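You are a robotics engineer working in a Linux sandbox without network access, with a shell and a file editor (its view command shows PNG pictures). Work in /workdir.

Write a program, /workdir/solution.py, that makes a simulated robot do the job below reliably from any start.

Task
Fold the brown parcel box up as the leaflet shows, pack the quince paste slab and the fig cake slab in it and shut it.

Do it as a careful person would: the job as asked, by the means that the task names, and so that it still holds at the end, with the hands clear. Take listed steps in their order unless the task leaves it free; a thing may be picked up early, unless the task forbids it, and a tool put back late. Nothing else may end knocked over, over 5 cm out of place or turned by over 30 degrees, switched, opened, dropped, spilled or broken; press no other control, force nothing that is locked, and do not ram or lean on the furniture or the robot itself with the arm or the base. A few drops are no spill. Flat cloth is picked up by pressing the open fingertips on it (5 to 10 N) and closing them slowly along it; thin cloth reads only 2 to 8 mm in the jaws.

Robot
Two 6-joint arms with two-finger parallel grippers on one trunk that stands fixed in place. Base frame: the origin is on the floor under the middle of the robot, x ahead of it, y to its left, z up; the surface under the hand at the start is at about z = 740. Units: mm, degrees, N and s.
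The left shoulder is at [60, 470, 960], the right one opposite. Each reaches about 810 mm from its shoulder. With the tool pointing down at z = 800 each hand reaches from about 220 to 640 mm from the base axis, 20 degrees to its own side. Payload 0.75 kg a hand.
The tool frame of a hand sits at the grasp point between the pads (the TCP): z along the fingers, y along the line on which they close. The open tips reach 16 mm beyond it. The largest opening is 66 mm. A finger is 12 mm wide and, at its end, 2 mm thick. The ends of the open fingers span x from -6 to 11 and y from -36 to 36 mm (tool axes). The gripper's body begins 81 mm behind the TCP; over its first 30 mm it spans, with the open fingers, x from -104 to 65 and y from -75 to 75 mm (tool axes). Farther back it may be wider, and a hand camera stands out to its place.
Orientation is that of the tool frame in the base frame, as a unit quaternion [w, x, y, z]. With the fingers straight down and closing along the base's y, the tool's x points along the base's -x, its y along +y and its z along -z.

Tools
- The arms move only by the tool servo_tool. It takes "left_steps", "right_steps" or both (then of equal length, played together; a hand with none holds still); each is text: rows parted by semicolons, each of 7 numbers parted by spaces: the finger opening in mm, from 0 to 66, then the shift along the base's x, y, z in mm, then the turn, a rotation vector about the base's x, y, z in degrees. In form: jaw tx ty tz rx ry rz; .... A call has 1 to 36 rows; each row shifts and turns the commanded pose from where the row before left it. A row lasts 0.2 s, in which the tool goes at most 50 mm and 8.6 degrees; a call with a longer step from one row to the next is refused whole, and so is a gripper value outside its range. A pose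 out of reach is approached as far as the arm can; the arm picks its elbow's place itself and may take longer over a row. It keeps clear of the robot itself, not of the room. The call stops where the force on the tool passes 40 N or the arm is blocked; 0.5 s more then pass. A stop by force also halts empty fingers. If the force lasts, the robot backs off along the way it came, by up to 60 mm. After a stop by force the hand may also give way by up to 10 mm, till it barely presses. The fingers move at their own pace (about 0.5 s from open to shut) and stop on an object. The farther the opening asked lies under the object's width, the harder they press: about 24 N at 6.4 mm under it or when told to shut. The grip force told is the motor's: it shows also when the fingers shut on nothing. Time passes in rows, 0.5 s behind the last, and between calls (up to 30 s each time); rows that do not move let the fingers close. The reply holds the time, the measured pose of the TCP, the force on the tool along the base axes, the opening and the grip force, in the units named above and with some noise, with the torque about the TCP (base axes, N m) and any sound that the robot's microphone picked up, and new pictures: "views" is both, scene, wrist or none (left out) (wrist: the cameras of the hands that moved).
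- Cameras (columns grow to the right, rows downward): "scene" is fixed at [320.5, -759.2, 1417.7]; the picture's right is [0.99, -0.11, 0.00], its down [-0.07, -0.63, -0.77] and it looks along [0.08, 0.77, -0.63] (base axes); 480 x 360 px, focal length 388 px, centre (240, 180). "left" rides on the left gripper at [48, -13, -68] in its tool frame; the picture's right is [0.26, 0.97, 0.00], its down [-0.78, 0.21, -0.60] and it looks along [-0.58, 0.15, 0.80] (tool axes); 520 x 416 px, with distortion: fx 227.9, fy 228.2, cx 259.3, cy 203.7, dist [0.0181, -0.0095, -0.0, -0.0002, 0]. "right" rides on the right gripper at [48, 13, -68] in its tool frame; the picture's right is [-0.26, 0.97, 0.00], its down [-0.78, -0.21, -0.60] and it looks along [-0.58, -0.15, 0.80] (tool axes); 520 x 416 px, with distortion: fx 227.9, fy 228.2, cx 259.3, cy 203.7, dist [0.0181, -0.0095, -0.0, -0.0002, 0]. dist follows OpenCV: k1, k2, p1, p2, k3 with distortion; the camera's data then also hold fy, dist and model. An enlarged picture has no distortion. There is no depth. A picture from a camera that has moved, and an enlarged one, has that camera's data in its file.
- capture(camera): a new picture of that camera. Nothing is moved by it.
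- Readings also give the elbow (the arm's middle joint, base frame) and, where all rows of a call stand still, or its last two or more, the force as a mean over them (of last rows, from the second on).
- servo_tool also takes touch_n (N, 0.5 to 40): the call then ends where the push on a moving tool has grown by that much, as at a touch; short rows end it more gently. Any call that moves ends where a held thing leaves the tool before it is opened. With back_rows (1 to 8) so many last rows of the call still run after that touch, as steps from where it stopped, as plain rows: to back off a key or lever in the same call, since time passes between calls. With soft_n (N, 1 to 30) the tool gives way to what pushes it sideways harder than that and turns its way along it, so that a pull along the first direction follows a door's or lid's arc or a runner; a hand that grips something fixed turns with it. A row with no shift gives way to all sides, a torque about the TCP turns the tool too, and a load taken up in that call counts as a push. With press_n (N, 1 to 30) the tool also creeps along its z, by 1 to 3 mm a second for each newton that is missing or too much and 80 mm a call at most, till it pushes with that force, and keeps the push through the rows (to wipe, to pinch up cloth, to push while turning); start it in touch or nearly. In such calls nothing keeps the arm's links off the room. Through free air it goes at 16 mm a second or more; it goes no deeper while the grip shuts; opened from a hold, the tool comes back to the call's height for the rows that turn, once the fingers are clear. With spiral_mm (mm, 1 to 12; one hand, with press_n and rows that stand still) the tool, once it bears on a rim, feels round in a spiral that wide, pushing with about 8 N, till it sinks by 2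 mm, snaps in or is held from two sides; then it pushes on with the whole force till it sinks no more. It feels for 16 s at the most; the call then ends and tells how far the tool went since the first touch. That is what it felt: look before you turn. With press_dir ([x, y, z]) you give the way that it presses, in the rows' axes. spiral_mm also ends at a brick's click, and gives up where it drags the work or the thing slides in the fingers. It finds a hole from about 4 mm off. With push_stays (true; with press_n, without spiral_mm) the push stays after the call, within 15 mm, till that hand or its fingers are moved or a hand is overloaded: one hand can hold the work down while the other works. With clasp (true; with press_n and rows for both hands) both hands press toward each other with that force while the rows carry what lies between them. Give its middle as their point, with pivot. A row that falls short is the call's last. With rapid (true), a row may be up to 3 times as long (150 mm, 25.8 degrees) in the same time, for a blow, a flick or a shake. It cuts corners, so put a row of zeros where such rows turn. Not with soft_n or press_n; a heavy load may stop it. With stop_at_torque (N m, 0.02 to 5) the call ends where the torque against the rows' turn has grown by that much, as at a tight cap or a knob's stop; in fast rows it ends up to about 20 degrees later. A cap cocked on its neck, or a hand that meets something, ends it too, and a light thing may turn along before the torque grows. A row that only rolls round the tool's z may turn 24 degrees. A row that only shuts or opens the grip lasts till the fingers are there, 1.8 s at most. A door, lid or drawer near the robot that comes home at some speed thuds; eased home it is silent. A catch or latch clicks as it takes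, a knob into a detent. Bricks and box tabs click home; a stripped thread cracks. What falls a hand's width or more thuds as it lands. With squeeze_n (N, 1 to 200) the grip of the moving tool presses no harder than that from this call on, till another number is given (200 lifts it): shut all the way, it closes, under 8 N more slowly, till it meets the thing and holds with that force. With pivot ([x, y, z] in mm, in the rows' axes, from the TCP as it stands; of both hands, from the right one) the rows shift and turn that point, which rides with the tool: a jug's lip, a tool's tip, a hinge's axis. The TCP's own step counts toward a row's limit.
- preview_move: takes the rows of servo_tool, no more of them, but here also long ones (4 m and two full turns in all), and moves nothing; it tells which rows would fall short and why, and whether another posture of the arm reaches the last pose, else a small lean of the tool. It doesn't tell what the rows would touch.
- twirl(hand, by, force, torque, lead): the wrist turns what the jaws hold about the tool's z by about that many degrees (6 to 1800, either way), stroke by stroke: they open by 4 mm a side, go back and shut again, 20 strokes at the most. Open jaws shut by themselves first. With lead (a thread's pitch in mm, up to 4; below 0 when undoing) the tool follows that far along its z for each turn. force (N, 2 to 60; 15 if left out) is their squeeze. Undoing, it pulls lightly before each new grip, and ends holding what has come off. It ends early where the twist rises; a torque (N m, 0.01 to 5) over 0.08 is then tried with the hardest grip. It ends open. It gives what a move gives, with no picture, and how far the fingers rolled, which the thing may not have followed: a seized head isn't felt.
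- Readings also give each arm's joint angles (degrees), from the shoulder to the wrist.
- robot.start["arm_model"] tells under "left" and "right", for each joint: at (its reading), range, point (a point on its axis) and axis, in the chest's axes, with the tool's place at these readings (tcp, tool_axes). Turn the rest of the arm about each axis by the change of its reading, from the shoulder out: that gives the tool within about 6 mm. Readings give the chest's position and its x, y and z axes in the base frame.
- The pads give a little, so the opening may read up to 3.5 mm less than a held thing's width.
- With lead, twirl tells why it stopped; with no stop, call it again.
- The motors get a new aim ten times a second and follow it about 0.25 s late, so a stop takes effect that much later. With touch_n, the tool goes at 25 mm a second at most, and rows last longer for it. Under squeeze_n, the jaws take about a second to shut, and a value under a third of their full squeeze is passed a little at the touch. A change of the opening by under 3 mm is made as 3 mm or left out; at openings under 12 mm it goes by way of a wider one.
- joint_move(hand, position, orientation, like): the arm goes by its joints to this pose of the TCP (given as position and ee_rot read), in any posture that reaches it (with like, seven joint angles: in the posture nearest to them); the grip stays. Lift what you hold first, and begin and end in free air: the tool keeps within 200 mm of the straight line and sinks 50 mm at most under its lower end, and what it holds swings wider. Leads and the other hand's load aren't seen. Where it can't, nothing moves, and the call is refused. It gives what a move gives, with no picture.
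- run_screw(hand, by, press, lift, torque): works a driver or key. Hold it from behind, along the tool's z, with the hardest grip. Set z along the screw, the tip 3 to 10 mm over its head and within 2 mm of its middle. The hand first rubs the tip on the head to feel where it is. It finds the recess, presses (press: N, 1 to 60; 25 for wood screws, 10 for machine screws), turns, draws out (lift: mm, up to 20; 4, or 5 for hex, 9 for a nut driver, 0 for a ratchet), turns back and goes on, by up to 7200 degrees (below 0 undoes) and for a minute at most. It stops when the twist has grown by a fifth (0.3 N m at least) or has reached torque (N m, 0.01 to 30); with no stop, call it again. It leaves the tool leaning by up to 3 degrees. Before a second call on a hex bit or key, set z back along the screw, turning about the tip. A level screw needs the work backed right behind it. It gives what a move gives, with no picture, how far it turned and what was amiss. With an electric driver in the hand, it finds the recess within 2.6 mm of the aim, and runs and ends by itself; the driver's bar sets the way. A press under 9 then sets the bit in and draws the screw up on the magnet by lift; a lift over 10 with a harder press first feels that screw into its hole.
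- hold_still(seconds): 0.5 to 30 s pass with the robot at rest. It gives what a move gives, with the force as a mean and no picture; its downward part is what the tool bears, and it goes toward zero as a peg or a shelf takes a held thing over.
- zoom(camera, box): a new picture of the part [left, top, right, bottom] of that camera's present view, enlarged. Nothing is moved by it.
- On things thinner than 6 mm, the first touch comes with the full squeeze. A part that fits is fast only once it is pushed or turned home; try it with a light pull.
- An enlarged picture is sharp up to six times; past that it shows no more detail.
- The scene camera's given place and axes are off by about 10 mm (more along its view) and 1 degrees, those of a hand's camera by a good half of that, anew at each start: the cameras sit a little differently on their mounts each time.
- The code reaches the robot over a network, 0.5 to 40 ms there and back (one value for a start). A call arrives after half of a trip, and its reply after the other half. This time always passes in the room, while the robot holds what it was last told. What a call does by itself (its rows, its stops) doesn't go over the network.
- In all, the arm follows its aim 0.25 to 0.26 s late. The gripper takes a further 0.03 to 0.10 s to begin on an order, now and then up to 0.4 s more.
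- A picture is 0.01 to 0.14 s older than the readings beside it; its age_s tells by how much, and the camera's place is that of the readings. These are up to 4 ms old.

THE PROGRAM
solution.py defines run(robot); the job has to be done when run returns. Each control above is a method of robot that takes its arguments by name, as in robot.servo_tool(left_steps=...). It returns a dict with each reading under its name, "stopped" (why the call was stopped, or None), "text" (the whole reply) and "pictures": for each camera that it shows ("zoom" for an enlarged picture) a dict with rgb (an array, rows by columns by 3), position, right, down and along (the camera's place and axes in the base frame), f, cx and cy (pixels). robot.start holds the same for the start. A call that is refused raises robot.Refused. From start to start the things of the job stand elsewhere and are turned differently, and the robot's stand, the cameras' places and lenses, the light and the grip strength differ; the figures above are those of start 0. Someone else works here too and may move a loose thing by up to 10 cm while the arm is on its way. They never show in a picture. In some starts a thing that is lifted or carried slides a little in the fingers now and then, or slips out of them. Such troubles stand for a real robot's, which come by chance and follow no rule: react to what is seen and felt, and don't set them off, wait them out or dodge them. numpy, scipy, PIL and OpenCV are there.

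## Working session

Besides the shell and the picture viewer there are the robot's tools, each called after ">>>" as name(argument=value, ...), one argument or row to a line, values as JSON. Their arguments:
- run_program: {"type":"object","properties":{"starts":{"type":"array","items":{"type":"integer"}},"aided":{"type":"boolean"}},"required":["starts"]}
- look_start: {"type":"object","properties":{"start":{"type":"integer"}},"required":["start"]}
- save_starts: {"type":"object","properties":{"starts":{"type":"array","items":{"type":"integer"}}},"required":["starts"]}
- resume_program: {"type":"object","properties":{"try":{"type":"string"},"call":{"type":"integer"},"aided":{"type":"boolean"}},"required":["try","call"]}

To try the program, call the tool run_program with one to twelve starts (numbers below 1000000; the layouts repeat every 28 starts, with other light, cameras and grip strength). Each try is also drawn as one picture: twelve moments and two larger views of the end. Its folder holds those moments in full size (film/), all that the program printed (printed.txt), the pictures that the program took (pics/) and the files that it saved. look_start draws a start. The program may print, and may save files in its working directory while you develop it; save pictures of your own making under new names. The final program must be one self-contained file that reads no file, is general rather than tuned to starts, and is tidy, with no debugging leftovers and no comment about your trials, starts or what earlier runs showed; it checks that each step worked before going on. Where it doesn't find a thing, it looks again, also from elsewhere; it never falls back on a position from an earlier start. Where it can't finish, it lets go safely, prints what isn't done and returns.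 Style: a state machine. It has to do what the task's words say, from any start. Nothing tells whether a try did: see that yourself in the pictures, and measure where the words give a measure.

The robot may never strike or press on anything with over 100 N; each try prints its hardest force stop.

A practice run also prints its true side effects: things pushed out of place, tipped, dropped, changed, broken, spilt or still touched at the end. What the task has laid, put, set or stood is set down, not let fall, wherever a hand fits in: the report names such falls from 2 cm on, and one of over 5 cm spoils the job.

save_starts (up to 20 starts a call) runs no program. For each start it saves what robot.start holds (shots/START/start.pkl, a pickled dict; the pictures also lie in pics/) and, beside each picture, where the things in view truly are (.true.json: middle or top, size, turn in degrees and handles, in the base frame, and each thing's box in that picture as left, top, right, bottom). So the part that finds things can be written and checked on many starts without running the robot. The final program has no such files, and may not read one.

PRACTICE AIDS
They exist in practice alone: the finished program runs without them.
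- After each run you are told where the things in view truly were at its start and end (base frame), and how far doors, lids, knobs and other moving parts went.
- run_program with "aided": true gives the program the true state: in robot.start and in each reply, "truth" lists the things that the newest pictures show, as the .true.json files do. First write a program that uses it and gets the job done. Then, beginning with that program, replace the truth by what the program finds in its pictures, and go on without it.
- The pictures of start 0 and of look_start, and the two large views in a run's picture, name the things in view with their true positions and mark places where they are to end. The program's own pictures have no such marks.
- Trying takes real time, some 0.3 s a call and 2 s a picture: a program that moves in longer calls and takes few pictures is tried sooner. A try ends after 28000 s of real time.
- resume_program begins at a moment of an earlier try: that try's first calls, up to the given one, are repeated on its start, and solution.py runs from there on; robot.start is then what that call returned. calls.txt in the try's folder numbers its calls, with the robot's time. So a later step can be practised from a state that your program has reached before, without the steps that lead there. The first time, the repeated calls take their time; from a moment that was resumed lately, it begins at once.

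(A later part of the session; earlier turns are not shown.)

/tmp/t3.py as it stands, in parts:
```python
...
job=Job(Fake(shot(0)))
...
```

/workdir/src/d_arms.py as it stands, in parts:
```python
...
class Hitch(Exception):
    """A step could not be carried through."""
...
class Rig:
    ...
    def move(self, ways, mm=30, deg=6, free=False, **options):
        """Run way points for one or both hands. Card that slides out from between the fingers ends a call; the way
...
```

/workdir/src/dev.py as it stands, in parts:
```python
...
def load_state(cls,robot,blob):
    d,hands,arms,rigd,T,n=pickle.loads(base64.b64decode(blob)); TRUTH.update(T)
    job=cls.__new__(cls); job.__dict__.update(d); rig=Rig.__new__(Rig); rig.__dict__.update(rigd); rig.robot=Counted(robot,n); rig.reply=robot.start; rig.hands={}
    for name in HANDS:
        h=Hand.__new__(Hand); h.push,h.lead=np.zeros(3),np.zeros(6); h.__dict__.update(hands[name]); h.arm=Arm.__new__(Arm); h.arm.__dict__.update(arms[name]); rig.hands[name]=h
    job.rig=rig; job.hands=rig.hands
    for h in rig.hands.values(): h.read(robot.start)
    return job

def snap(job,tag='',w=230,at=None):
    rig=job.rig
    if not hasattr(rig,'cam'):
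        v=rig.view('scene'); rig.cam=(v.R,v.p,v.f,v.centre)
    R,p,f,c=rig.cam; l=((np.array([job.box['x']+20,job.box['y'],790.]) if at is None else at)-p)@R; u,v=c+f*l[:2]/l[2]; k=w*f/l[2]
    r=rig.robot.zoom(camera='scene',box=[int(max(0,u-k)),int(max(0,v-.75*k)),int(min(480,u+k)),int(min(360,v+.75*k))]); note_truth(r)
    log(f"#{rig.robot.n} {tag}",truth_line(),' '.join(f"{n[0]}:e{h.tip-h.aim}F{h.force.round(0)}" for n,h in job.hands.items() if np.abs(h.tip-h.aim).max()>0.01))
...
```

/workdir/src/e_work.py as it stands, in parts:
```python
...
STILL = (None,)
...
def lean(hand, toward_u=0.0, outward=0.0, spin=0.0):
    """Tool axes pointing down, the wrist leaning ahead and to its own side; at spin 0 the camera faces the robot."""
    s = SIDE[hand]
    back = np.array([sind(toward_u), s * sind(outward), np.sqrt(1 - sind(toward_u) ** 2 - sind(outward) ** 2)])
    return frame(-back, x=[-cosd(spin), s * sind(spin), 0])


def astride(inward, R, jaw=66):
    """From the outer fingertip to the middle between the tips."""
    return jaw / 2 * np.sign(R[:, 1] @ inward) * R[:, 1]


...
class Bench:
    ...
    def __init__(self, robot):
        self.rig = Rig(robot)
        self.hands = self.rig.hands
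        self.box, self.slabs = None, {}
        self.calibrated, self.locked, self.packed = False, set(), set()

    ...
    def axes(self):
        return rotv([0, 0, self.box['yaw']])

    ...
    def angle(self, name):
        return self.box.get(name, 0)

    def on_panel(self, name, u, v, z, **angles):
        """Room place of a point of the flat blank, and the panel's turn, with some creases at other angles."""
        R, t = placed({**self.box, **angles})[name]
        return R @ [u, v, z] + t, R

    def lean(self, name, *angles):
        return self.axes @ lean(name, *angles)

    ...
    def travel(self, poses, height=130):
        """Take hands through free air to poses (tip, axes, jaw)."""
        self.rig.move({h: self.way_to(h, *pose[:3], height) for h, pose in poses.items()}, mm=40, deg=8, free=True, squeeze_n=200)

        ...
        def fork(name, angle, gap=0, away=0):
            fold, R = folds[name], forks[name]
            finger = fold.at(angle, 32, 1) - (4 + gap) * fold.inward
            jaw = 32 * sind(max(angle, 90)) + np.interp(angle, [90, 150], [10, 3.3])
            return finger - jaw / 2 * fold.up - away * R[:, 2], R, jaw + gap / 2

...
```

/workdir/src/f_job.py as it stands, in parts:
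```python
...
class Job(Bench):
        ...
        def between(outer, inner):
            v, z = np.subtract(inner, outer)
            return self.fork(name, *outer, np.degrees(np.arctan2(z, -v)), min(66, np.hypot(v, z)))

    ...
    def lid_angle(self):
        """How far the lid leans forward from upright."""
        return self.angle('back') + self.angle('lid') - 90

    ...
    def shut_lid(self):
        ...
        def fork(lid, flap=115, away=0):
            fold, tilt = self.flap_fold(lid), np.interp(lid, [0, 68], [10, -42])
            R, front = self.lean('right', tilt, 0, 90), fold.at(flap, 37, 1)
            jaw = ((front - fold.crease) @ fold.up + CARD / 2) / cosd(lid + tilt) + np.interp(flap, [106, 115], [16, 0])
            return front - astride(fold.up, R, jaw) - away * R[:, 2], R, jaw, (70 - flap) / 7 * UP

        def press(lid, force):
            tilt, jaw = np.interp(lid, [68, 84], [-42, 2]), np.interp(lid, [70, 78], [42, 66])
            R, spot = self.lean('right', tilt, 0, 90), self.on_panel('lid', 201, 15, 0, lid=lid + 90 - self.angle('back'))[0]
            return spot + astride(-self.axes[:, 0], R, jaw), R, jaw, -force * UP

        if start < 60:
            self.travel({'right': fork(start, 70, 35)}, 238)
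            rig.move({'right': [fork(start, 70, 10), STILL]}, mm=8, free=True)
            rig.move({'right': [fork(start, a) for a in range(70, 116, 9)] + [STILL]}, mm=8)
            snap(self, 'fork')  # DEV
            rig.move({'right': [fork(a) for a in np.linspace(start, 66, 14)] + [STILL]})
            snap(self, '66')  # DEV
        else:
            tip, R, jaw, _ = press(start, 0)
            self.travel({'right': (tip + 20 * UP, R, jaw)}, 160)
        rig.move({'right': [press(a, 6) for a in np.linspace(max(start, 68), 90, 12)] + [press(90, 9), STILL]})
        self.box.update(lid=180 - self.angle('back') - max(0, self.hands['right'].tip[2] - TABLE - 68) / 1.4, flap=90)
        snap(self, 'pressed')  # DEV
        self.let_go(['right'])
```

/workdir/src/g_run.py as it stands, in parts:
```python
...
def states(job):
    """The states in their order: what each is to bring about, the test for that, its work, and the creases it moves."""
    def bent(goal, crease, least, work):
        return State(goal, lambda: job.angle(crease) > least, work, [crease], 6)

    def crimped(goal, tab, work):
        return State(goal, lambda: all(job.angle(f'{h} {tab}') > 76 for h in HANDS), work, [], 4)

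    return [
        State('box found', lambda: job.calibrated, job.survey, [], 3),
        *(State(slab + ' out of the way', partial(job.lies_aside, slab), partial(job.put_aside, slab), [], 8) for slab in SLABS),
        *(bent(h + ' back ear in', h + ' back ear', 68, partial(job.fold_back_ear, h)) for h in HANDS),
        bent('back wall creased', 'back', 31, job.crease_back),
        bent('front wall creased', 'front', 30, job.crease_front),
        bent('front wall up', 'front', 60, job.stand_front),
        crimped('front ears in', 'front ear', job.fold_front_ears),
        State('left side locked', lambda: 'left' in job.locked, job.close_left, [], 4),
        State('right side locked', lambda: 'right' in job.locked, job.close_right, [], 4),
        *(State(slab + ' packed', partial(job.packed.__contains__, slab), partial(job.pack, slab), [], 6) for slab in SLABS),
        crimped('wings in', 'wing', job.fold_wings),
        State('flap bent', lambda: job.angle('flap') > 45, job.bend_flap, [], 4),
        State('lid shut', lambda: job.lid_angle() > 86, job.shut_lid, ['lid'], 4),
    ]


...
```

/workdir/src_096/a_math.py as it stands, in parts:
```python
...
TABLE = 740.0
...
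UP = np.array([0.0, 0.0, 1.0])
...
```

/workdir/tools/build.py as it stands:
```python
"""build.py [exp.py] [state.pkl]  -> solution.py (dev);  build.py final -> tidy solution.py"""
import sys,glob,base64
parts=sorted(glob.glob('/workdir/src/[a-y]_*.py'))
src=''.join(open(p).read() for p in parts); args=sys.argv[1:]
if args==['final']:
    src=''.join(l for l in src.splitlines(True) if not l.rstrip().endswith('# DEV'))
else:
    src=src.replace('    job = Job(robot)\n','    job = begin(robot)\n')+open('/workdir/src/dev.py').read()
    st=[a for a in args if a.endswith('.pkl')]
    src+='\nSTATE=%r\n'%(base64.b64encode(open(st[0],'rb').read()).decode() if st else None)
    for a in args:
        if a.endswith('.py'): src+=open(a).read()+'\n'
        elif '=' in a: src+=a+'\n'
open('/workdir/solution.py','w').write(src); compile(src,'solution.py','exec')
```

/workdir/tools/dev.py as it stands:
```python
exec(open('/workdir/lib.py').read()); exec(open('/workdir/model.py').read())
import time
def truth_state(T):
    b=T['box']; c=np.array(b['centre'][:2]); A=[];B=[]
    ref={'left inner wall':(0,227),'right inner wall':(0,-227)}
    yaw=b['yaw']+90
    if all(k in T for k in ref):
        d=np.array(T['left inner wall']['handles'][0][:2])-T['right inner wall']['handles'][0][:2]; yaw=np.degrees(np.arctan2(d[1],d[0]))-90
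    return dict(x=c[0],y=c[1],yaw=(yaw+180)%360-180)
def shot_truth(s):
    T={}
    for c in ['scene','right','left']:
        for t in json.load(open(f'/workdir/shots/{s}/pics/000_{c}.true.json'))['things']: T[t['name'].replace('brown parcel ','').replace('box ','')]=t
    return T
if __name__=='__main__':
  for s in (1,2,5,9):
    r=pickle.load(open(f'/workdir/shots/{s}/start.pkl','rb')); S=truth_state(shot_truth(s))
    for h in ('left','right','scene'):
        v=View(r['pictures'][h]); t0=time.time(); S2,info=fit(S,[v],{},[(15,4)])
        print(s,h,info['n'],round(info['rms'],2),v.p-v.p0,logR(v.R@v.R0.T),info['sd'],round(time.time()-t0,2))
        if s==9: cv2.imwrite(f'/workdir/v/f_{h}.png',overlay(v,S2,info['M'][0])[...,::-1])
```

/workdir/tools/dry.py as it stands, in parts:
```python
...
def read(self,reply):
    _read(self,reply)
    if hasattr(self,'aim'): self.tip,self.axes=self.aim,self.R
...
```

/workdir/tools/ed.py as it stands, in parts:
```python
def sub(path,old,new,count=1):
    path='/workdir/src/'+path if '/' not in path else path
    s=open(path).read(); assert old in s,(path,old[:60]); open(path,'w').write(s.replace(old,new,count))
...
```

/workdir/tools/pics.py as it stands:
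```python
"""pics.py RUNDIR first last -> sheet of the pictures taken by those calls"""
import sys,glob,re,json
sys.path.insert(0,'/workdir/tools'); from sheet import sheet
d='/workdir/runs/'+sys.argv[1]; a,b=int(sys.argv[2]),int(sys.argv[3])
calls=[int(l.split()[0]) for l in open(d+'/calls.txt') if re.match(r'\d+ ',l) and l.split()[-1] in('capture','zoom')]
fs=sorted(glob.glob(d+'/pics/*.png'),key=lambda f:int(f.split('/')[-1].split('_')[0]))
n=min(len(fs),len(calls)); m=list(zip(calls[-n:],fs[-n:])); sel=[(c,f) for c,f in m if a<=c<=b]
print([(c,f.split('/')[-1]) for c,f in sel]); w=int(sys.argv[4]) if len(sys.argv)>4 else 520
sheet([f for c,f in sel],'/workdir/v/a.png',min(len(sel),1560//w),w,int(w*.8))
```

```bash
cd /workdir && python3 tools/summ.py 100; python3 tools/summ.py 100 3 'front wall' 'lid shut' 'flap'
```

```text
3: fwc fwu:72/73 fei:92/92 lsl:10 rsl:6 qpsp fcsp wi:91/93 fb:62/48 ls:87/91
== #121 t=199 front wall creased 1
   MOVED box [289 1 741] [305 -3 741] -90.0 0
  look#128 501 x=306.5/305.0 y=0.8/-3.0 yaw=0.5/0.0 back=38.7/38.1 lbe=88.9/89.0 rbe=89.6/89.2
   MOVED box [305 -3 742] [318 -3 777] -90.0 38
  look#134 689 x=308.0/318.0 y=0.4/-3.0 yaw=0.6/0.0 base=38.3
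#139 pinched [0.8 1.3 -0.3] [-1 -2 5] [5 6 1] 2.1 T[316,-3,775 y0 t35] front=15
   MOVED box [316 -3 775] [299 -1 741] -89.0 0
#141 turned [-1.2 3.5 -2.2] [-5 9 6] [4 6 0] 1.9 T[299,-1,741 y1 t0] front=111
   MOVED box [299 -1 741] [373 -3 742] -90.0 0
#143 eased [-2.5 2.6 0.1] [0 -1 2] [6 6 1] 65.7 T[373,-3,742 y0 t0] back=35 front=58
  look#148 565 x=375.5/373.0 y=1.1/-3.0 yaw=0.3/0.0
== #148 t=245 front wall up 1
#155 peak [-5.6 0.7 -3.1] [-12 14 18] [-2 -3 26] 22.5 T[374,-2,741 y0 t0] front=144 lfe=-18 rfe=-18
  look#161 605 x=376.0/374.0 y=2.4/-1.0 yaw=0.2/0.0 front=72.8/73.0 lfe:-7 rfe:-7
== #358 t=620 flap bent 1
   MOVED box [349 0 741] [335 -125 741] -91.0 0
   MOVED qui [358 34 753] [344 -92 753] -1.0 0
   MOVED fig [352 -36 753] [337 -162 753] -3.0 0
  look#365 546 x=337.0/335.0 y=-121.3/-125.0 yaw=-0.4/-1.0 lt=81.1/93.0~2 li=98.0/86.4~2 lw=92.1/99.2~2 rt=81.0/87.7~2 ri=98.0/91.7~2
#372 pinched [-0.4 -0.3 0 ] [8 9 2] [-1 -1 22] 1.9 T[334,-121,741 y-1 t0] lfe=90 li=85 lt=95 lw=99 rt=88
#375 level T[334,-121,741 y-1 t0] flap=77 ri=92 l:e[-0.3 0.6 -2.4]F[-2 -2 21] r:e[-2.3 1.2 7.5]F[-0 5 3]
#377 round T[334,-121,741 y-1 t0] flap=115 l:e[-0.2 0.6 -2.5]F[-1 -0 20] r:e[3.2 0.4 19.4]F[-4 -3 5]
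  look#383 503 x=336.4/334.0 y=-116.4/-119.0 yaw=-0.4/-1.0 flap=62.0/48.7~2 lt=81.1/94.0~2 li=98.0/85.4~2 lfe=92.6~2 lw=92.1/99.2~2 rt=81.0/87.7~2 ri=98.0/91.7~2
== #383 t=672 lid shut 1
#387 fork T[334,-119,741 y-1 t0] flap=115 front=90 li=85 lt=94 lw=99 lid=4 rt=88 l:e[-0 0.1 -0 ]F[6 -9 1] r:e[-2.9 -0.4 -1.7]F[4 6 9]
#389 66 T[338,-121,741 y0 t0] flap=106 lid=71 rfe=90 l:e[-0 0.1 -0 ]F[6 -10 2] r:e[-4.4 -3.8 -5.7]F[1 2 4]
   MOVED box [338 -121 741] [312 -119 741] -88.0 0
   MOVED qui [346 -89 753] [320 -87 753] 1.0 0
   MOVED fig [339 -160 753] [316 -158 753] -1.0 0
#391 pressed T[312,-119,741 y2 t0] flap=88 lid=91 l:e[-0.1 0.1 0.1]F[6 -9 1] r:e[-1.9 -5.5 -2.3]F[0 -2 14]
  look#396 758 x=313.9/311.0 y=-115.4/-119.0 yaw=2.1/2.0 lid=87.4/91.2~2 lt=80.9/93.9~2 li=98.0/85.4~2 lw=92.1/98.9~2 rt=80.8/87.6~2 ri=98.0/91.7~2 rfe=93.2/89.5~2
```

View /workdir/runs/100_start3/film.png

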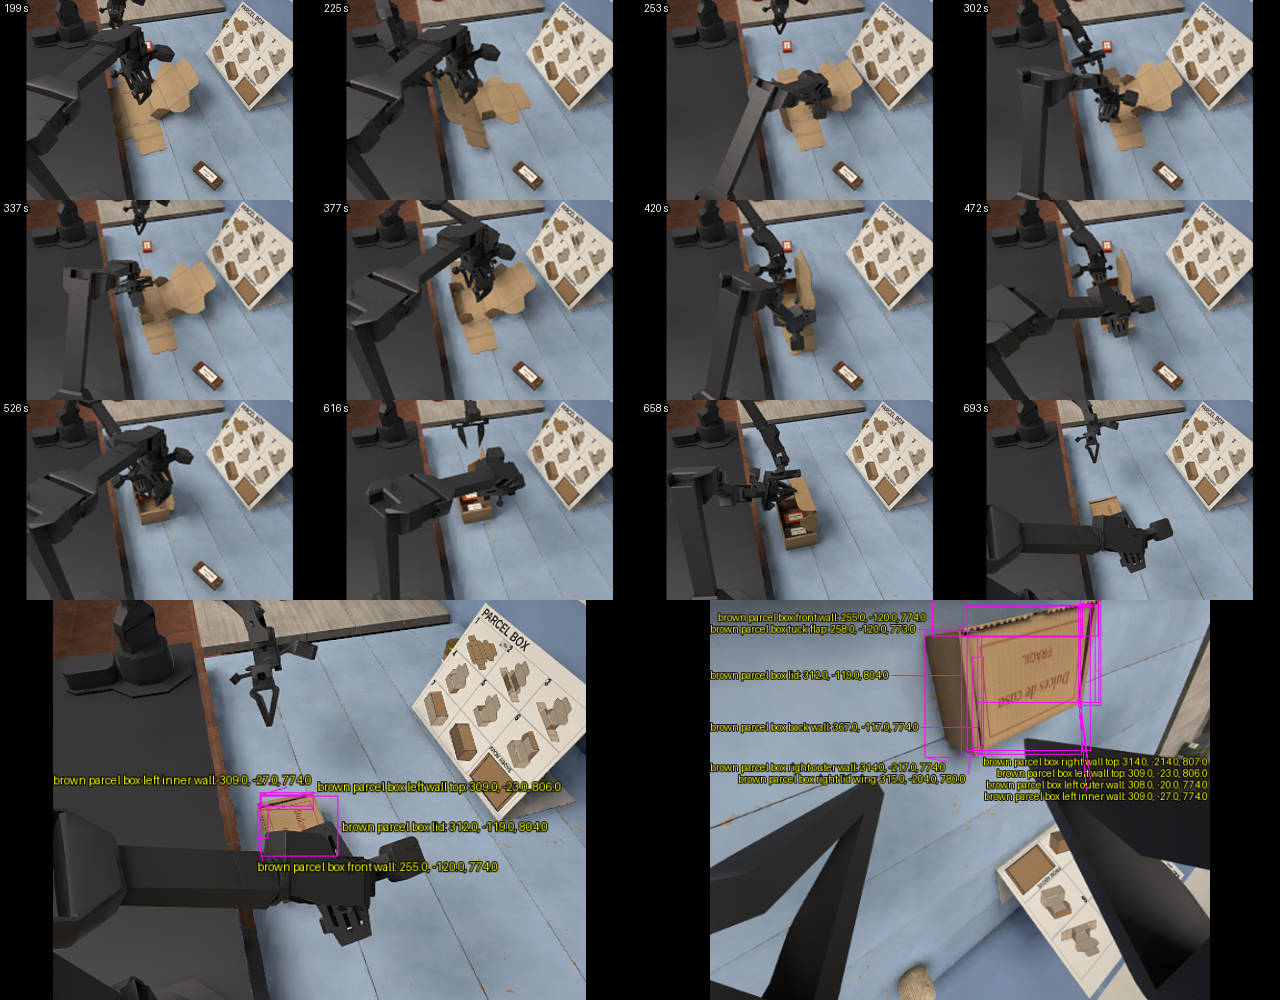

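```bash
cd /workdir && ls runs/098_start5/*.pkl runs/098_start9/*.pkl | grep -i -E "lid|flap"; python3 tools/summ.py 098 5 'lid shut' ; python3 tools/build.py runs/098_start5/state_448_lid_shut.pkl MAXTRY=2
```

```text
runs/098_start5/state_423_flap_bent.pkl
runs/098_start5/state_448_lid_shut.pkl
runs/098_start5/state_461_lid_shut.pkl
runs/098_start5/state_469_lid_shut.pkl
runs/098_start5/state_482_lid_shut.pkl
runs/098_start9/state_376_flap_bent.pkl
runs/098_start9/state_401_lid_shut.pkl
runs/098_start9/state_413_lid_shut.pkl
runs/098_start9/state_426_lid_shut.pkl
runs/098_start9/state_439_lid_shut.pkl
== #448 t=784 lid shut 1
#452 fork T[334,-92,741 y0 t0] flap=125 li=85 lt=94 lw=95 lid=2 rt=91 rw=95 l:e[-0.1 -0.1 -0 ]F[4 -7 -0] r:e[1.9 -3.6 -7.9]F[6 8 3]
#454 66 T[333,-94,741 y0 t0] lid=60 rfe=90 l:e[-0.2 -0.1 0 ]F[5 -6 0] r:e[8.8 -7.3 4.3]F[-1 1 6]
#456 pressed T[320,-89,742 y2 t0] flap=101 lid=73 ri=89 l:e[-0.2 -0.1 0 ]F[5 -6 1] r:e[8.9 -3.7 20 ]F[-0 -8 35]
  look#461 722 x=317.7/318.0 y=-88.6/-89.0 yaw=2.8/2.0 lid=60.6/60.9 flap=114.8/104.9~2 lt=81.0/94.0~2 li=98.0/85.4~2 lw=91.4/95.0~2 rt=81.0/90.7~2 ri=98.0/88.7~2 rfe=93.0/89.5~2 rw=92.6/95.3~2
== #461 t=806 lid shut 2
NOTE#463 ["right hand out of reach, approached as far as the arm can=row 2 (row 2: the arm would meet the robot's body; short by 4.0 mm and 0.0 degrees)"]
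#464 pressed T[323,-89,741 y2 t0] back=88 flap=101 front=91 lt=94 lw=95 rfe=90 ri=89 rt=91 rw=95 l:e[-0 0.1 -0.1]F[1 -0 3] r:e[27 0.9 42.4]F[-6 -6 25]
   MOVED box [323 -89 741] [342 -86 741] -89.0 0
   MOVED qui [331 -56 753] [348 -54 753] 2.0 0
   MOVED fig [327 -127 753] [344 -125 753] 178.0 0
  look#469 684 x=341.7/342.0 y=-85.8/-86.0 yaw=1.7/1.0 lid=40.1/40.5 flap=62.2/73.2~2 lt=81.0/93.9~2 lw=91.3/94.9~2 rt=81.0/90.6~2 ri=98.0/88.7~2 rfe=93.0/89.5~2 rw=92.5/95.2~2
== #469 t=819 lid shut 3
   MOVED box [342 -86 741] [362 -90 741] -90.0 0
   MOVED qui [348 -54 753] [367 -57 753] 1.0 0
   MOVED fig [344 -125 753] [363 -128 753] 177.0 0
#473 fork T[362,-90,741 y0 t0] flap=96 front=91 lt=94 lw=95 lid=46 ri=89 rt=91 rw=95 l:e[-0 0.1 0 ]F[1 -0 3] r:e[8.4 -6 1 ]F[-0 3 4]
#475 66 T[363,-90,741 y0 t0] lid=66 l:e[-0 0.1 0 ]F[0 -0 4] r:e[9.4 -5.4 5.9]F[-1 0 4]
#477 pressed T[362,-89,741 y1 t0] flap=45 lid=87 l:e[-0 0.1 0 ]F[2 0 3] r:e[0.9 -4.2 4.2]F[-2 -6 17]
  look#482 646 x=362.0/362.0 y=-88.5/-89.0 yaw=1.5/1.0 lid=49.5/50.0 flap=62.4/60.4 lt=81.0/93.9~2 lw=91.2/94.9~2 rt=81.0/90.6~2 ri=98.0/88.8~2 rw=92.3/95.2~2
== #482 t=841 lid shut 4
```

>>> resume_program(
  try="098_start5",
  call=448,
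  aided=true,
)

```text
start 5: the program ran to its end; ended at 805 s after 13 calls; force stops 1, the hardest at 41 N; side effects: none; picture: runs/101_start5/film.png
truly, at the start (base frame, mm): brown parcel box middle [361.0, -56.0, 741.0], turned -80.0 degrees; quince paste slab middle [363.0, 244.0, 750.0], turned 140.0 degrees; brown parcel box inside top [365.0, -56.0, 743.0], turned -80.0 degrees; fig cake slab middle [427.0, -387.0, 750.0], turned 132.0 degrees; brown parcel box left outer wall middle [340.0, 73.0, 741.0], turned to -0.0 degrees (shut 90.0, open 0.0); brown parcel box left wall top middle [334.0, 108.0, 741.0], turned to 0.0 degrees (shut 90.0, open 0.0); brown parcel box left inner wall middle [328.0, 143.0, 741.0], turned to 0.0 degrees (shut 90.0, open 0.0); brown parcel box left back ear middle [428.0, 77.0, 741.0], turned to 0.0 degrees (shut 90.0, open 0.0); brown parcel box left front ear middle [255.0, 48.0, 741.0], turned to -0.0 degrees (shut 90.0, open 0.0); brown parcel box back wall middle [449.0, -42.0, 741.0], turned to -0.0 degrees (shut 90.0, open 0.0); brown parcel box left lid wing middle [517.0, 82.0, 741.0], turned to 0.0 degrees (shut 90.0, open 0.0); brown parcel box front wall middle [274.0, -71.0, 741.0], turned to 0.0 degrees (shut 90.0, open 0.0); brown parcel box right wall top middle [389.0, -221.0, 741.0], turned to 0.0 degrees (shut 90.0, open 0.0); brown parcel box right inner wall middle [395.0, -256.0, 741.0], turned to 0.0 degrees (shut 90.0, open 0.0); brown parcel box right outer wall middle [383.0, -185.0, 741.0], turned to -0.0 degrees (shut 90.0, open 0.0); brown parcel box right front ear middle [295.0, -189.0, 741.0], turned to -0.0 degrees (shut 90.0, open 0.0)
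truly, at the end (base frame, mm): brown parcel box right wall top middle [308.0, -190.0, 806.0], turned to 90.7 degrees (shut 90.0, open 0.0); brown parcel box left wall top middle [301.0, 0.0, 806.0], turned to 94.0 degrees (shut 90.0, open 0.0); brown parcel box right outer wall middle [308.0, -193.0, 774.0], turned to 89.6 degrees (shut 90.0, open 0.0); brown parcel box right lid wing middle [309.0, -179.0, 780.0], turned to 95.3 degrees (shut 90.0, open 0.0); brown parcel box left outer wall middle [301.0, 4.0, 774.0], turned to 89.6 degrees (shut 90.0, open 0.0); brown parcel box right inner wall middle [308.0, -186.0, 774.0], turned to 88.7 degrees (shut 90.0, open 0.0); brown parcel box left lid wing middle [303.0, -10.0, 780.0], turned to 94.9 degrees (shut 90.0, open 0.0); brown parcel box left inner wall middle [301.0, -3.0, 774.0], turned to 85.4 degrees (shut 90.0, open 0.0); brown parcel box lid middle [305.0, -95.0, 804.0], turned to 91.2 degrees (shut 90.0, open 0.0); brown parcel box front wall middle [248.0, -97.0, 774.0], turned to 89.2 degrees (shut 90.0, open 0.0); brown parcel box tuck flap middle [251.0, -97.0, 773.0], turned to 88.4 degrees (shut 90.0, open 0.0); brown parcel box back wall middle [361.0, -93.0, 774.0], turned to 91.2 degrees (shut 90.0, open 0.0)
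truly, parts that move: brown parcel box left outer wall turns from 90 (shut) to 0 (open) degrees: -0 at the start, -0 to 90.4 on the way, 89.6 at the end; brown parcel box left wall top turns from 90 (shut) to 0 (open) degrees: 0 at the start, 0 to 98.5 on the way, 94 at the end; brown parcel box left inner wall turns from 90 (shut) to 0 (open) degrees: 0 at the start, -0.1 to 107.4 on the way, 85.4 at the end; brown parcel box left back ear turns from 90 (shut) to 0 (open) degrees: 0 at the start, 0 to 172 on the way, 89.5 at the end; brown parcel box left front ear turns from 90 (shut) to 0 (open) degrees: -0 at the start, -13.5 to 172 on the way, 89.5 at the end; brown parcel box back wall turns from 90 (shut) to 0 (open) degrees: -0 at the start, -0 to 92.4 on the way, 91.2 at the end; brown parcel box left lid wing turns from 90 (shut) to 0 (open) degrees: 0 at the start, 0 to 172 on the way, 94.9 at the end; brown parcel box front wall turns from 90 (shut) to 0 (open) degrees: 0 at the start, 0 to 141.8 on the way, 89.2 at the end
The box is folded, packed and shut.
```

```bash
cd /workdir && python3 tools/summ.py 101 5 'lid shut'; python3 tools/pics.py runs/101_start5 0 13; ls runs/101_start5/pics
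```

```text
== #448 t=784 lid shut 1
#452 fork T[334,-92,741 y0 t0] back=90 flap=127 front=90 lbe=90 lfe=90 li=85 lo=90 lt=94 lw=95 lid=5 rt=91 rw=95 l:e[-0.3 -0.2 -0 ]F[5 -6 1] r:e[-3.5 -1.1 -12 ]F[8 9 3]
#454 66 T[331,-96,741 y1 t0] flap=116 lid=71 l:e[-0.4 -0.2 0 ]F[5 -7 0] r:e[-1.9 -5.5 -8 ]F[1 3 4]
   MOVED box [331 -96 741] [305 -95 741] -88.0 0
   MOVED qui [340 -63 753] [314 -61 753] 3.0 0
   MOVED fig [334 -135 753] [309 -133 753] 178.0 0
#456 pressed T[305,-95,741 y2 t0] flap=88 lid=91 l:e[-0.4 -0.2 0 ]F[5 -6 -0] r:e[0.6 -5.7 -1.3]F[-2 -6 19]
  look#461 703 x=304.3/305.0 y=-94.5/-95.0 yaw=2.9/2.0 lid=85.0/91.2 flap=91.3/88.4 lt=81.1/94.0~2 li=98.0/85.4~2 lw=91.5/94.9~2 ro=90.5/89.6 rt=81.1/90.7~2 ri=98.0/88.7~2 rfe=93.0/89.5~2 rbe=89.9/89.
500_zoom.json
500_zoom.png
504_zoom.json
504_zoom.png
506_zoom.json
506_zoom.png
508_zoom.json
508_zoom.png
512_left.json
512_left.png
513_right.json
513_right.png
514_zoom.json
514_zoom.pngTraceback (most recent call last):
  File "/workdir/tools/pics.py", line 5, in <module>
    calls=[int(l.split()[0]) for l in open(d+'/calls.txt') if re.match(r'\d+ ',l) and l.split()[-1] in('capture','zoom')]
                                      ~~~~^^^^^^^^^^^^^^^^
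FileNotFoundError: [Errno 2] No such file or directory: '/workdir/runs/runs/101_start5/calls.txt'
```

View /workdir/v/a.png

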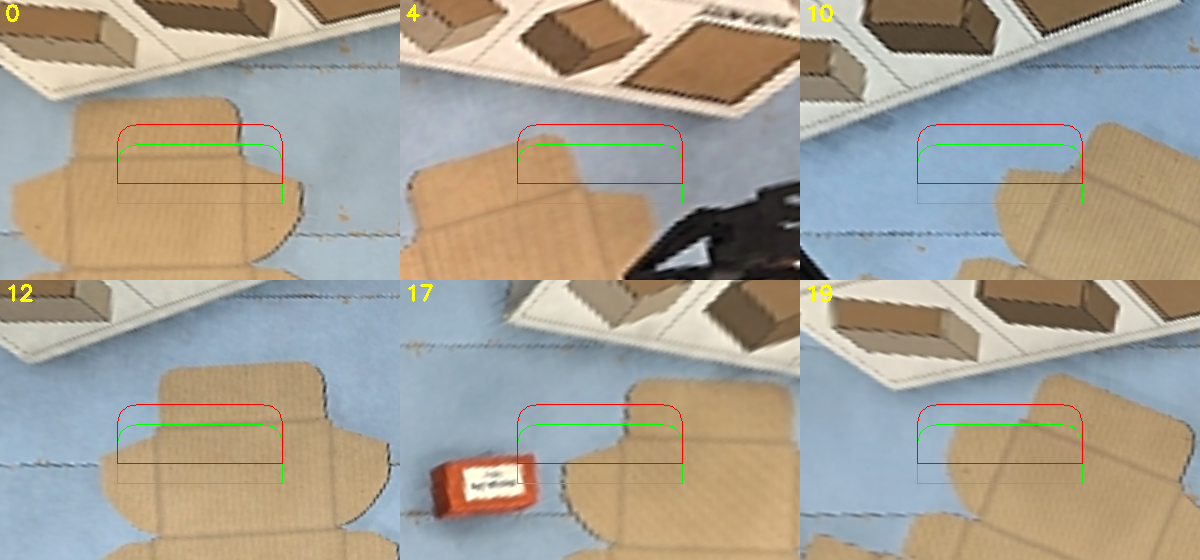

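```bash
cd /workdir && python3 - <<'E'
import cv2,numpy as np
d='runs/101_start5/pics/'
ims=[cv2.resize(cv2.imread(d+n),(560,420)) for n in ('504_zoom.png','506_zoom.png','508_zoom.png')]
o=cv2.imread('runs/101_start5/o461.jpg'); o=cv2.resize(o,(1680,int(o.shape[0]*1680/o.shape[1])))
cv2.imwrite('v/a.png',np.vstack([np.hstack(ims),o]))
E
```

```text
(no output)
```

View /workdir/v/a.png

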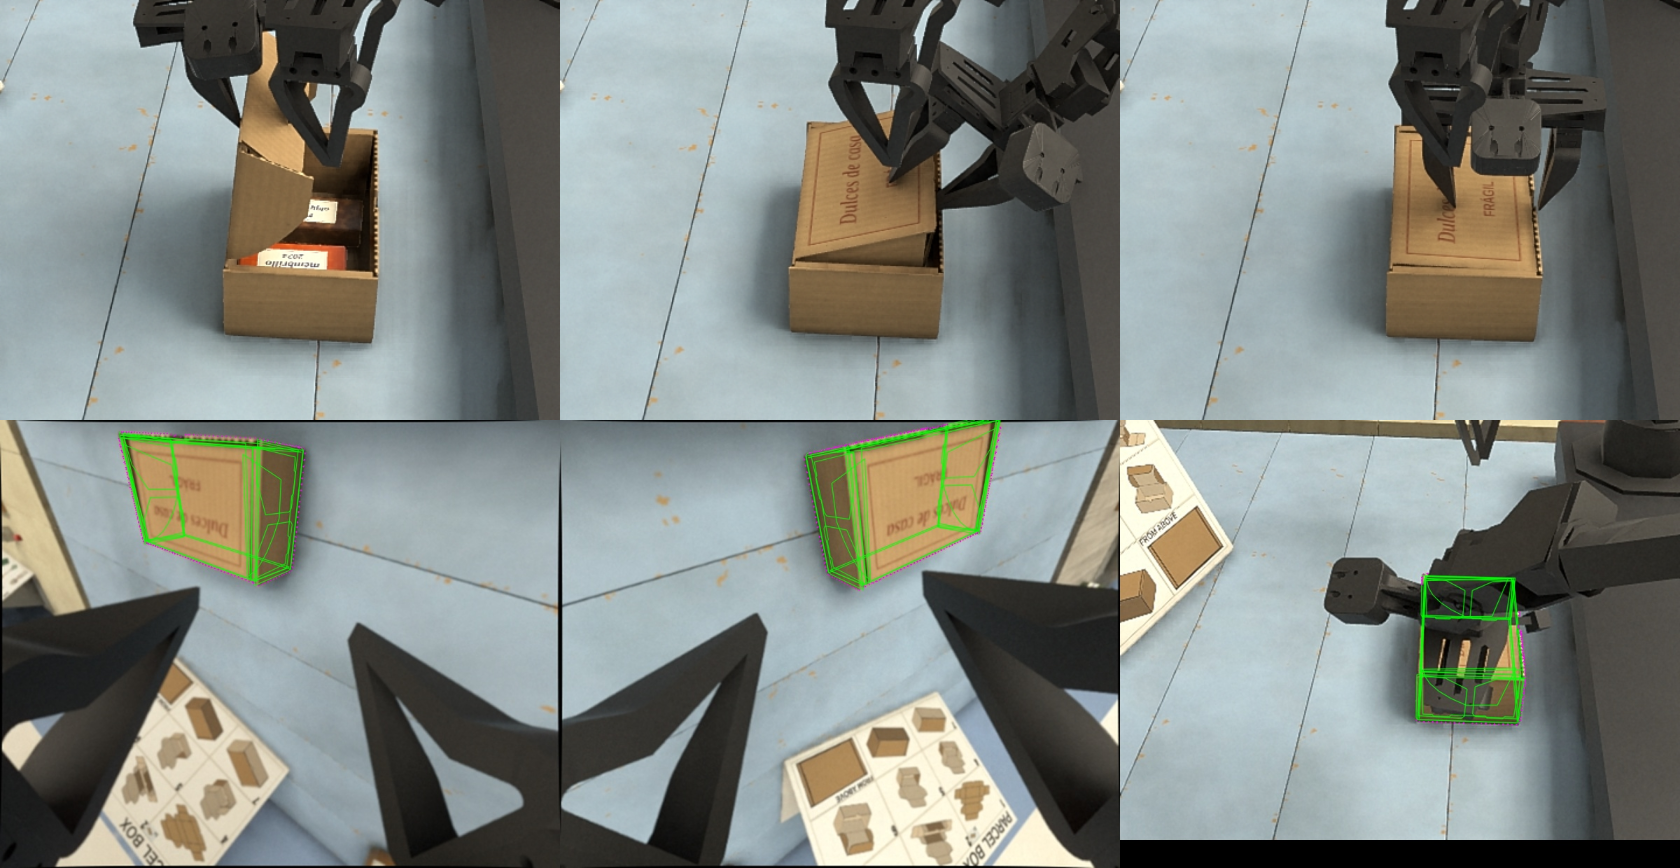

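```bash
cd /workdir && python3 - <<'E'
exec(open('tools/ed.py').read())
between('f_job.py',"        def press(lid, force):",None,'''        def press(lid, force):
            stage = lid if start < 58 else 90
            tilt, jaw = np.interp(stage, [62, 84], [-36, 2]), np.interp(stage, [70, 78], [38, 66])
            R, spot = self.lean('right', tilt, 0, 90), self.on_panel('lid', 201, 15, 0, lid=lid + 90 - self.angle('back'))[0]
            return spot + astride(-self.axes[:, 0], R, jaw), R, jaw, -force * UP

        if start < 58:
            self.travel({'right': fork(start, 70, 35)}, 238)
            rig.move({'right': [fork(start, 70, 10), STILL]}, mm=8, free=True)
            rig.move({'right': [fork(start, a) for a in range(70, 116, 9)] + [STILL]}, mm=8)
            snap(self, 'fork')  # DEV
            rig.move({'right': [fork(a) for a in np.linspace(start, 60, 13)] + [STILL]})
            snap(self, '60')  # DEV
        else:
            tip, R, jaw, _ = press(start, 0)
            self.travel({'right': (tip + 20 * UP, R, jaw)}, 160)
        rig.move({'right': [press(a, 6) for a in np.linspace(max(start, 62), 90, 15)] + [press(90, 9), STILL]})
        self.box.update(lid=180 - self.angle('back'), flap=90)
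        snap(self, 'pressed')  # DEV
        if self.hands['right'].tip[2] > TABLE + 73:
            raise Hitch('the lid does not go home')
        self.done.add('lid')

''')
sub('f_job.py',"np.interp(lid, [0, 68], [10, -42])","np.interp(lid, [0, 60], [10, -36])")
sub('g_run.py',"lambda: job.lid_angle() > 86","lambda: job.pressed and job.lid_angle() > 80")
sub('f_job.py',"""        if self.hands['right'].tip[2] > TABLE + 73:
            raise Hitch('the lid does not go home')
        self.done.add('lid')
""","""        self.pressed = self.hands['right'].tip[2] < TABLE + 73
""")
sub('e_work.py',"self.calibrated, self.locked, self.packed = False, set(), set()","self.calibrated, self.locked, self.packed, self.pressed = False, set(), set(), False")
sub('dev.py',"job=cls.__new__(cls); job.__dict__.update(d)","job=cls.__new__(cls); job.pressed=False; job.__dict__.update(d)")
E
python3 tools/build.py runs/098_start9/state_401_lid_shut.pkl MAXTRY=2
```

```text
(no output)
```

>>> resume_program(
  try="098_start9",
  call=401,
  aided=true,
)

```text
start 9: the program ran to its end; ended at 728 s after 13 calls; force stops 0; side effects: none; picture: runs/102_start9/film.png
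truly, at the start (base frame, mm): brown parcel box middle [317.0, -82.0, 741.0], turned -59.0 degrees; quince paste slab middle [500.0, 290.0, 750.0], turned 91.0 degrees; brown parcel box inside top [321.0, -80.0, 743.0], turned -59.0 degrees; fig cake slab middle [474.0, -324.0, 750.0], turned 59.0 degrees; brown parcel box left back ear middle [330.0, 66.0, 741.0], turned to 0.0 degrees (shut 90.0, open 0.0); brown parcel box left lid wing middle [411.0, 104.0, 741.0], turned to 0.0 degrees (shut 90.0, open 0.0); brown parcel box left wall top middle [231.0, 61.0, 741.0], turned to 0.0 degrees (shut 90.0, open 0.0); brown parcel box left inner wall middle [213.0, 91.0, 741.0], turned to 0.0 degrees (shut 90.0, open 0.0); brown parcel box left outer wall middle [250.0, 30.0, 741.0], turned to -0.0 degrees (shut 90.0, open 0.0); brown parcel box front wall middle [241.0, -128.0, 741.0], turned to 0.0 degrees (shut 90.0, open 0.0); brown parcel box right front ear middle [304.0, -230.0, 741.0], turned to -0.0 degrees (shut 90.0, open 0.0); brown parcel box right outer wall middle [385.0, -194.0, 741.0], turned to -0.0 degrees (shut 90.0, open 0.0); brown parcel box right wall top middle [404.0, -225.0, 741.0], turned to 0.0 degrees (shut 90.0, open 0.0); brown parcel box back wall middle [394.0, -36.0, 741.0], turned to -0.0 degrees (shut 90.0, open 0.0); brown parcel box lid middle [468.0, 9.0, 741.0], turned to -0.0 degrees (shut 90.0, open 0.0); brown parcel box right back ear middle [454.0, -139.0, 741.0], turned to 0.0 degrees (shut 90.0, open 0.0)
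truly, at the end (base frame, mm): brown parcel box left wall top middle [311.0, 1.0, 806.0], turned to 94.8 degrees (shut 90.0, open 0.0); brown parcel box right wall top middle [318.0, -189.0, 807.0], turned to 82.1 degrees (shut 90.0, open 0.0); brown parcel box left outer wall middle [311.0, 4.0, 774.0], turned to 89.6 degrees (shut 90.0, open 0.0); brown parcel box right outer wall middle [319.0, -193.0, 774.0], turned to 89.6 degrees (shut 90.0, open 0.0); brown parcel box left lid wing middle [313.0, -9.0, 780.0], turned to 95.0 degrees (shut 90.0, open 0.0); brown parcel box right lid wing middle [319.0, -179.0, 780.0], turned to 95.4 degrees (shut 90.0, open 0.0); brown parcel box left inner wall middle [311.0, -3.0, 774.0], turned to 84.6 degrees (shut 90.0, open 0.0); brown parcel box right inner wall middle [318.0, -185.0, 775.0], turned to 97.2 degrees (shut 90.0, open 0.0); brown parcel box lid middle [315.0, -94.0, 804.0], turned to 91.2 degrees (shut 90.0, open 0.0); brown parcel box front wall middle [258.0, -96.0, 774.0], turned to 89.2 degrees (shut 90.0, open 0.0); brown parcel box tuck flap middle [261.0, -96.0, 773.0], turned to 88.4 degrees (shut 90.0, open 0.0); brown parcel box back wall middle [371.0, -92.0, 774.0], turned to 91.2 degrees (shut 90.0, open 0.0)
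truly, parts that move: brown parcel box left back ear turns from 90 (shut) to 0 (open) degrees: 0 at the start, 0 to 172 on the way, 89.5 at the end; brown parcel box left lid wing turns from 90 (shut) to 0 (open) degrees: 0 at the start, -0.8 to 172 on the way, 95 at the end; brown parcel box left wall top turns from 90 (shut) to 0 (open) degrees: 0 at the start, 0 to 98.2 on the way, 94.8 at the end; brown parcel box left inner wall turns from 90 (shut) to 0 (open) degrees: 0 at the start, 0 to 107.1 on the way, 84.6 at the end; brown parcel box left outer wall turns from 90 (shut) to 0 (open) degrees: -0 at the start, -0 to 90.4 on the way, 89.6 at the end; brown parcel box front wall turns from 90 (shut) to 0 (open) degrees: 0 at the start, 0 to 145.2 on the way, 89.2 at the end; brown parcel box right front ear turns from 90 (shut) to 0 (open) degrees: -0 at the start, -21.1 to 172 on the way, 89.5 at the end; brown parcel box right outer wall turns from 90 (shut) to 0 (open) degrees: -0 at the start, -2.4 to 90.4 on the way, 89.6 at the end
The box is folded, packed and shut.
```

```bash
cd /workdir && python3 tools/summ.py 102 9 'lid shut'
```

```text
== #401 t=707 lid shut 1
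#405 fork T[322,-91,741 y0 t0] back=90 flap=123 front=90 lbe=90 lfe=90 li=84 lo=90 lt=95 lw=95 lid=5 rt=82 rw=95 l:e[-0.1 -0.4 0.2]F[3 -4 -1] r:e[-3.1 -1.4 -8.5]F[8 9 4]
#407 60 T[321,-94,741 y0 t0] flap=113 lid=65 l:e[-0.1 -0.4 0.2]F[3 -4 -1] r:e[-3.9 -3.6 -6.8]F[-1 3 4]
#409 pressed T[315,-94,741 y2 t0] flap=88 lid=91 rfe=90 l:e[-0.1 -0.4 0.2]F[3 -4 -1] r:e[-1.3 -6.9 -2.6]F[1 0 15]
  look#414 793 x=326.3/315.0 y=-95.1/-94.0 yaw=2.3/2.0 lid=85.2/91.2 flap=91.4/88.4 lt=81.2/94.8~2 li=98.0/84.6~2 ro=90.1/89.6 ri=98.0/97.2~2 rfe=92.9/89.5~2 rbe=87.4/89.5~2 rw=91.9/95.4~2
```

```bash
cd /workdir && cp -r src src_102 && python3 tools/build.py MAXTRY=3
```

```text
(no output)
```

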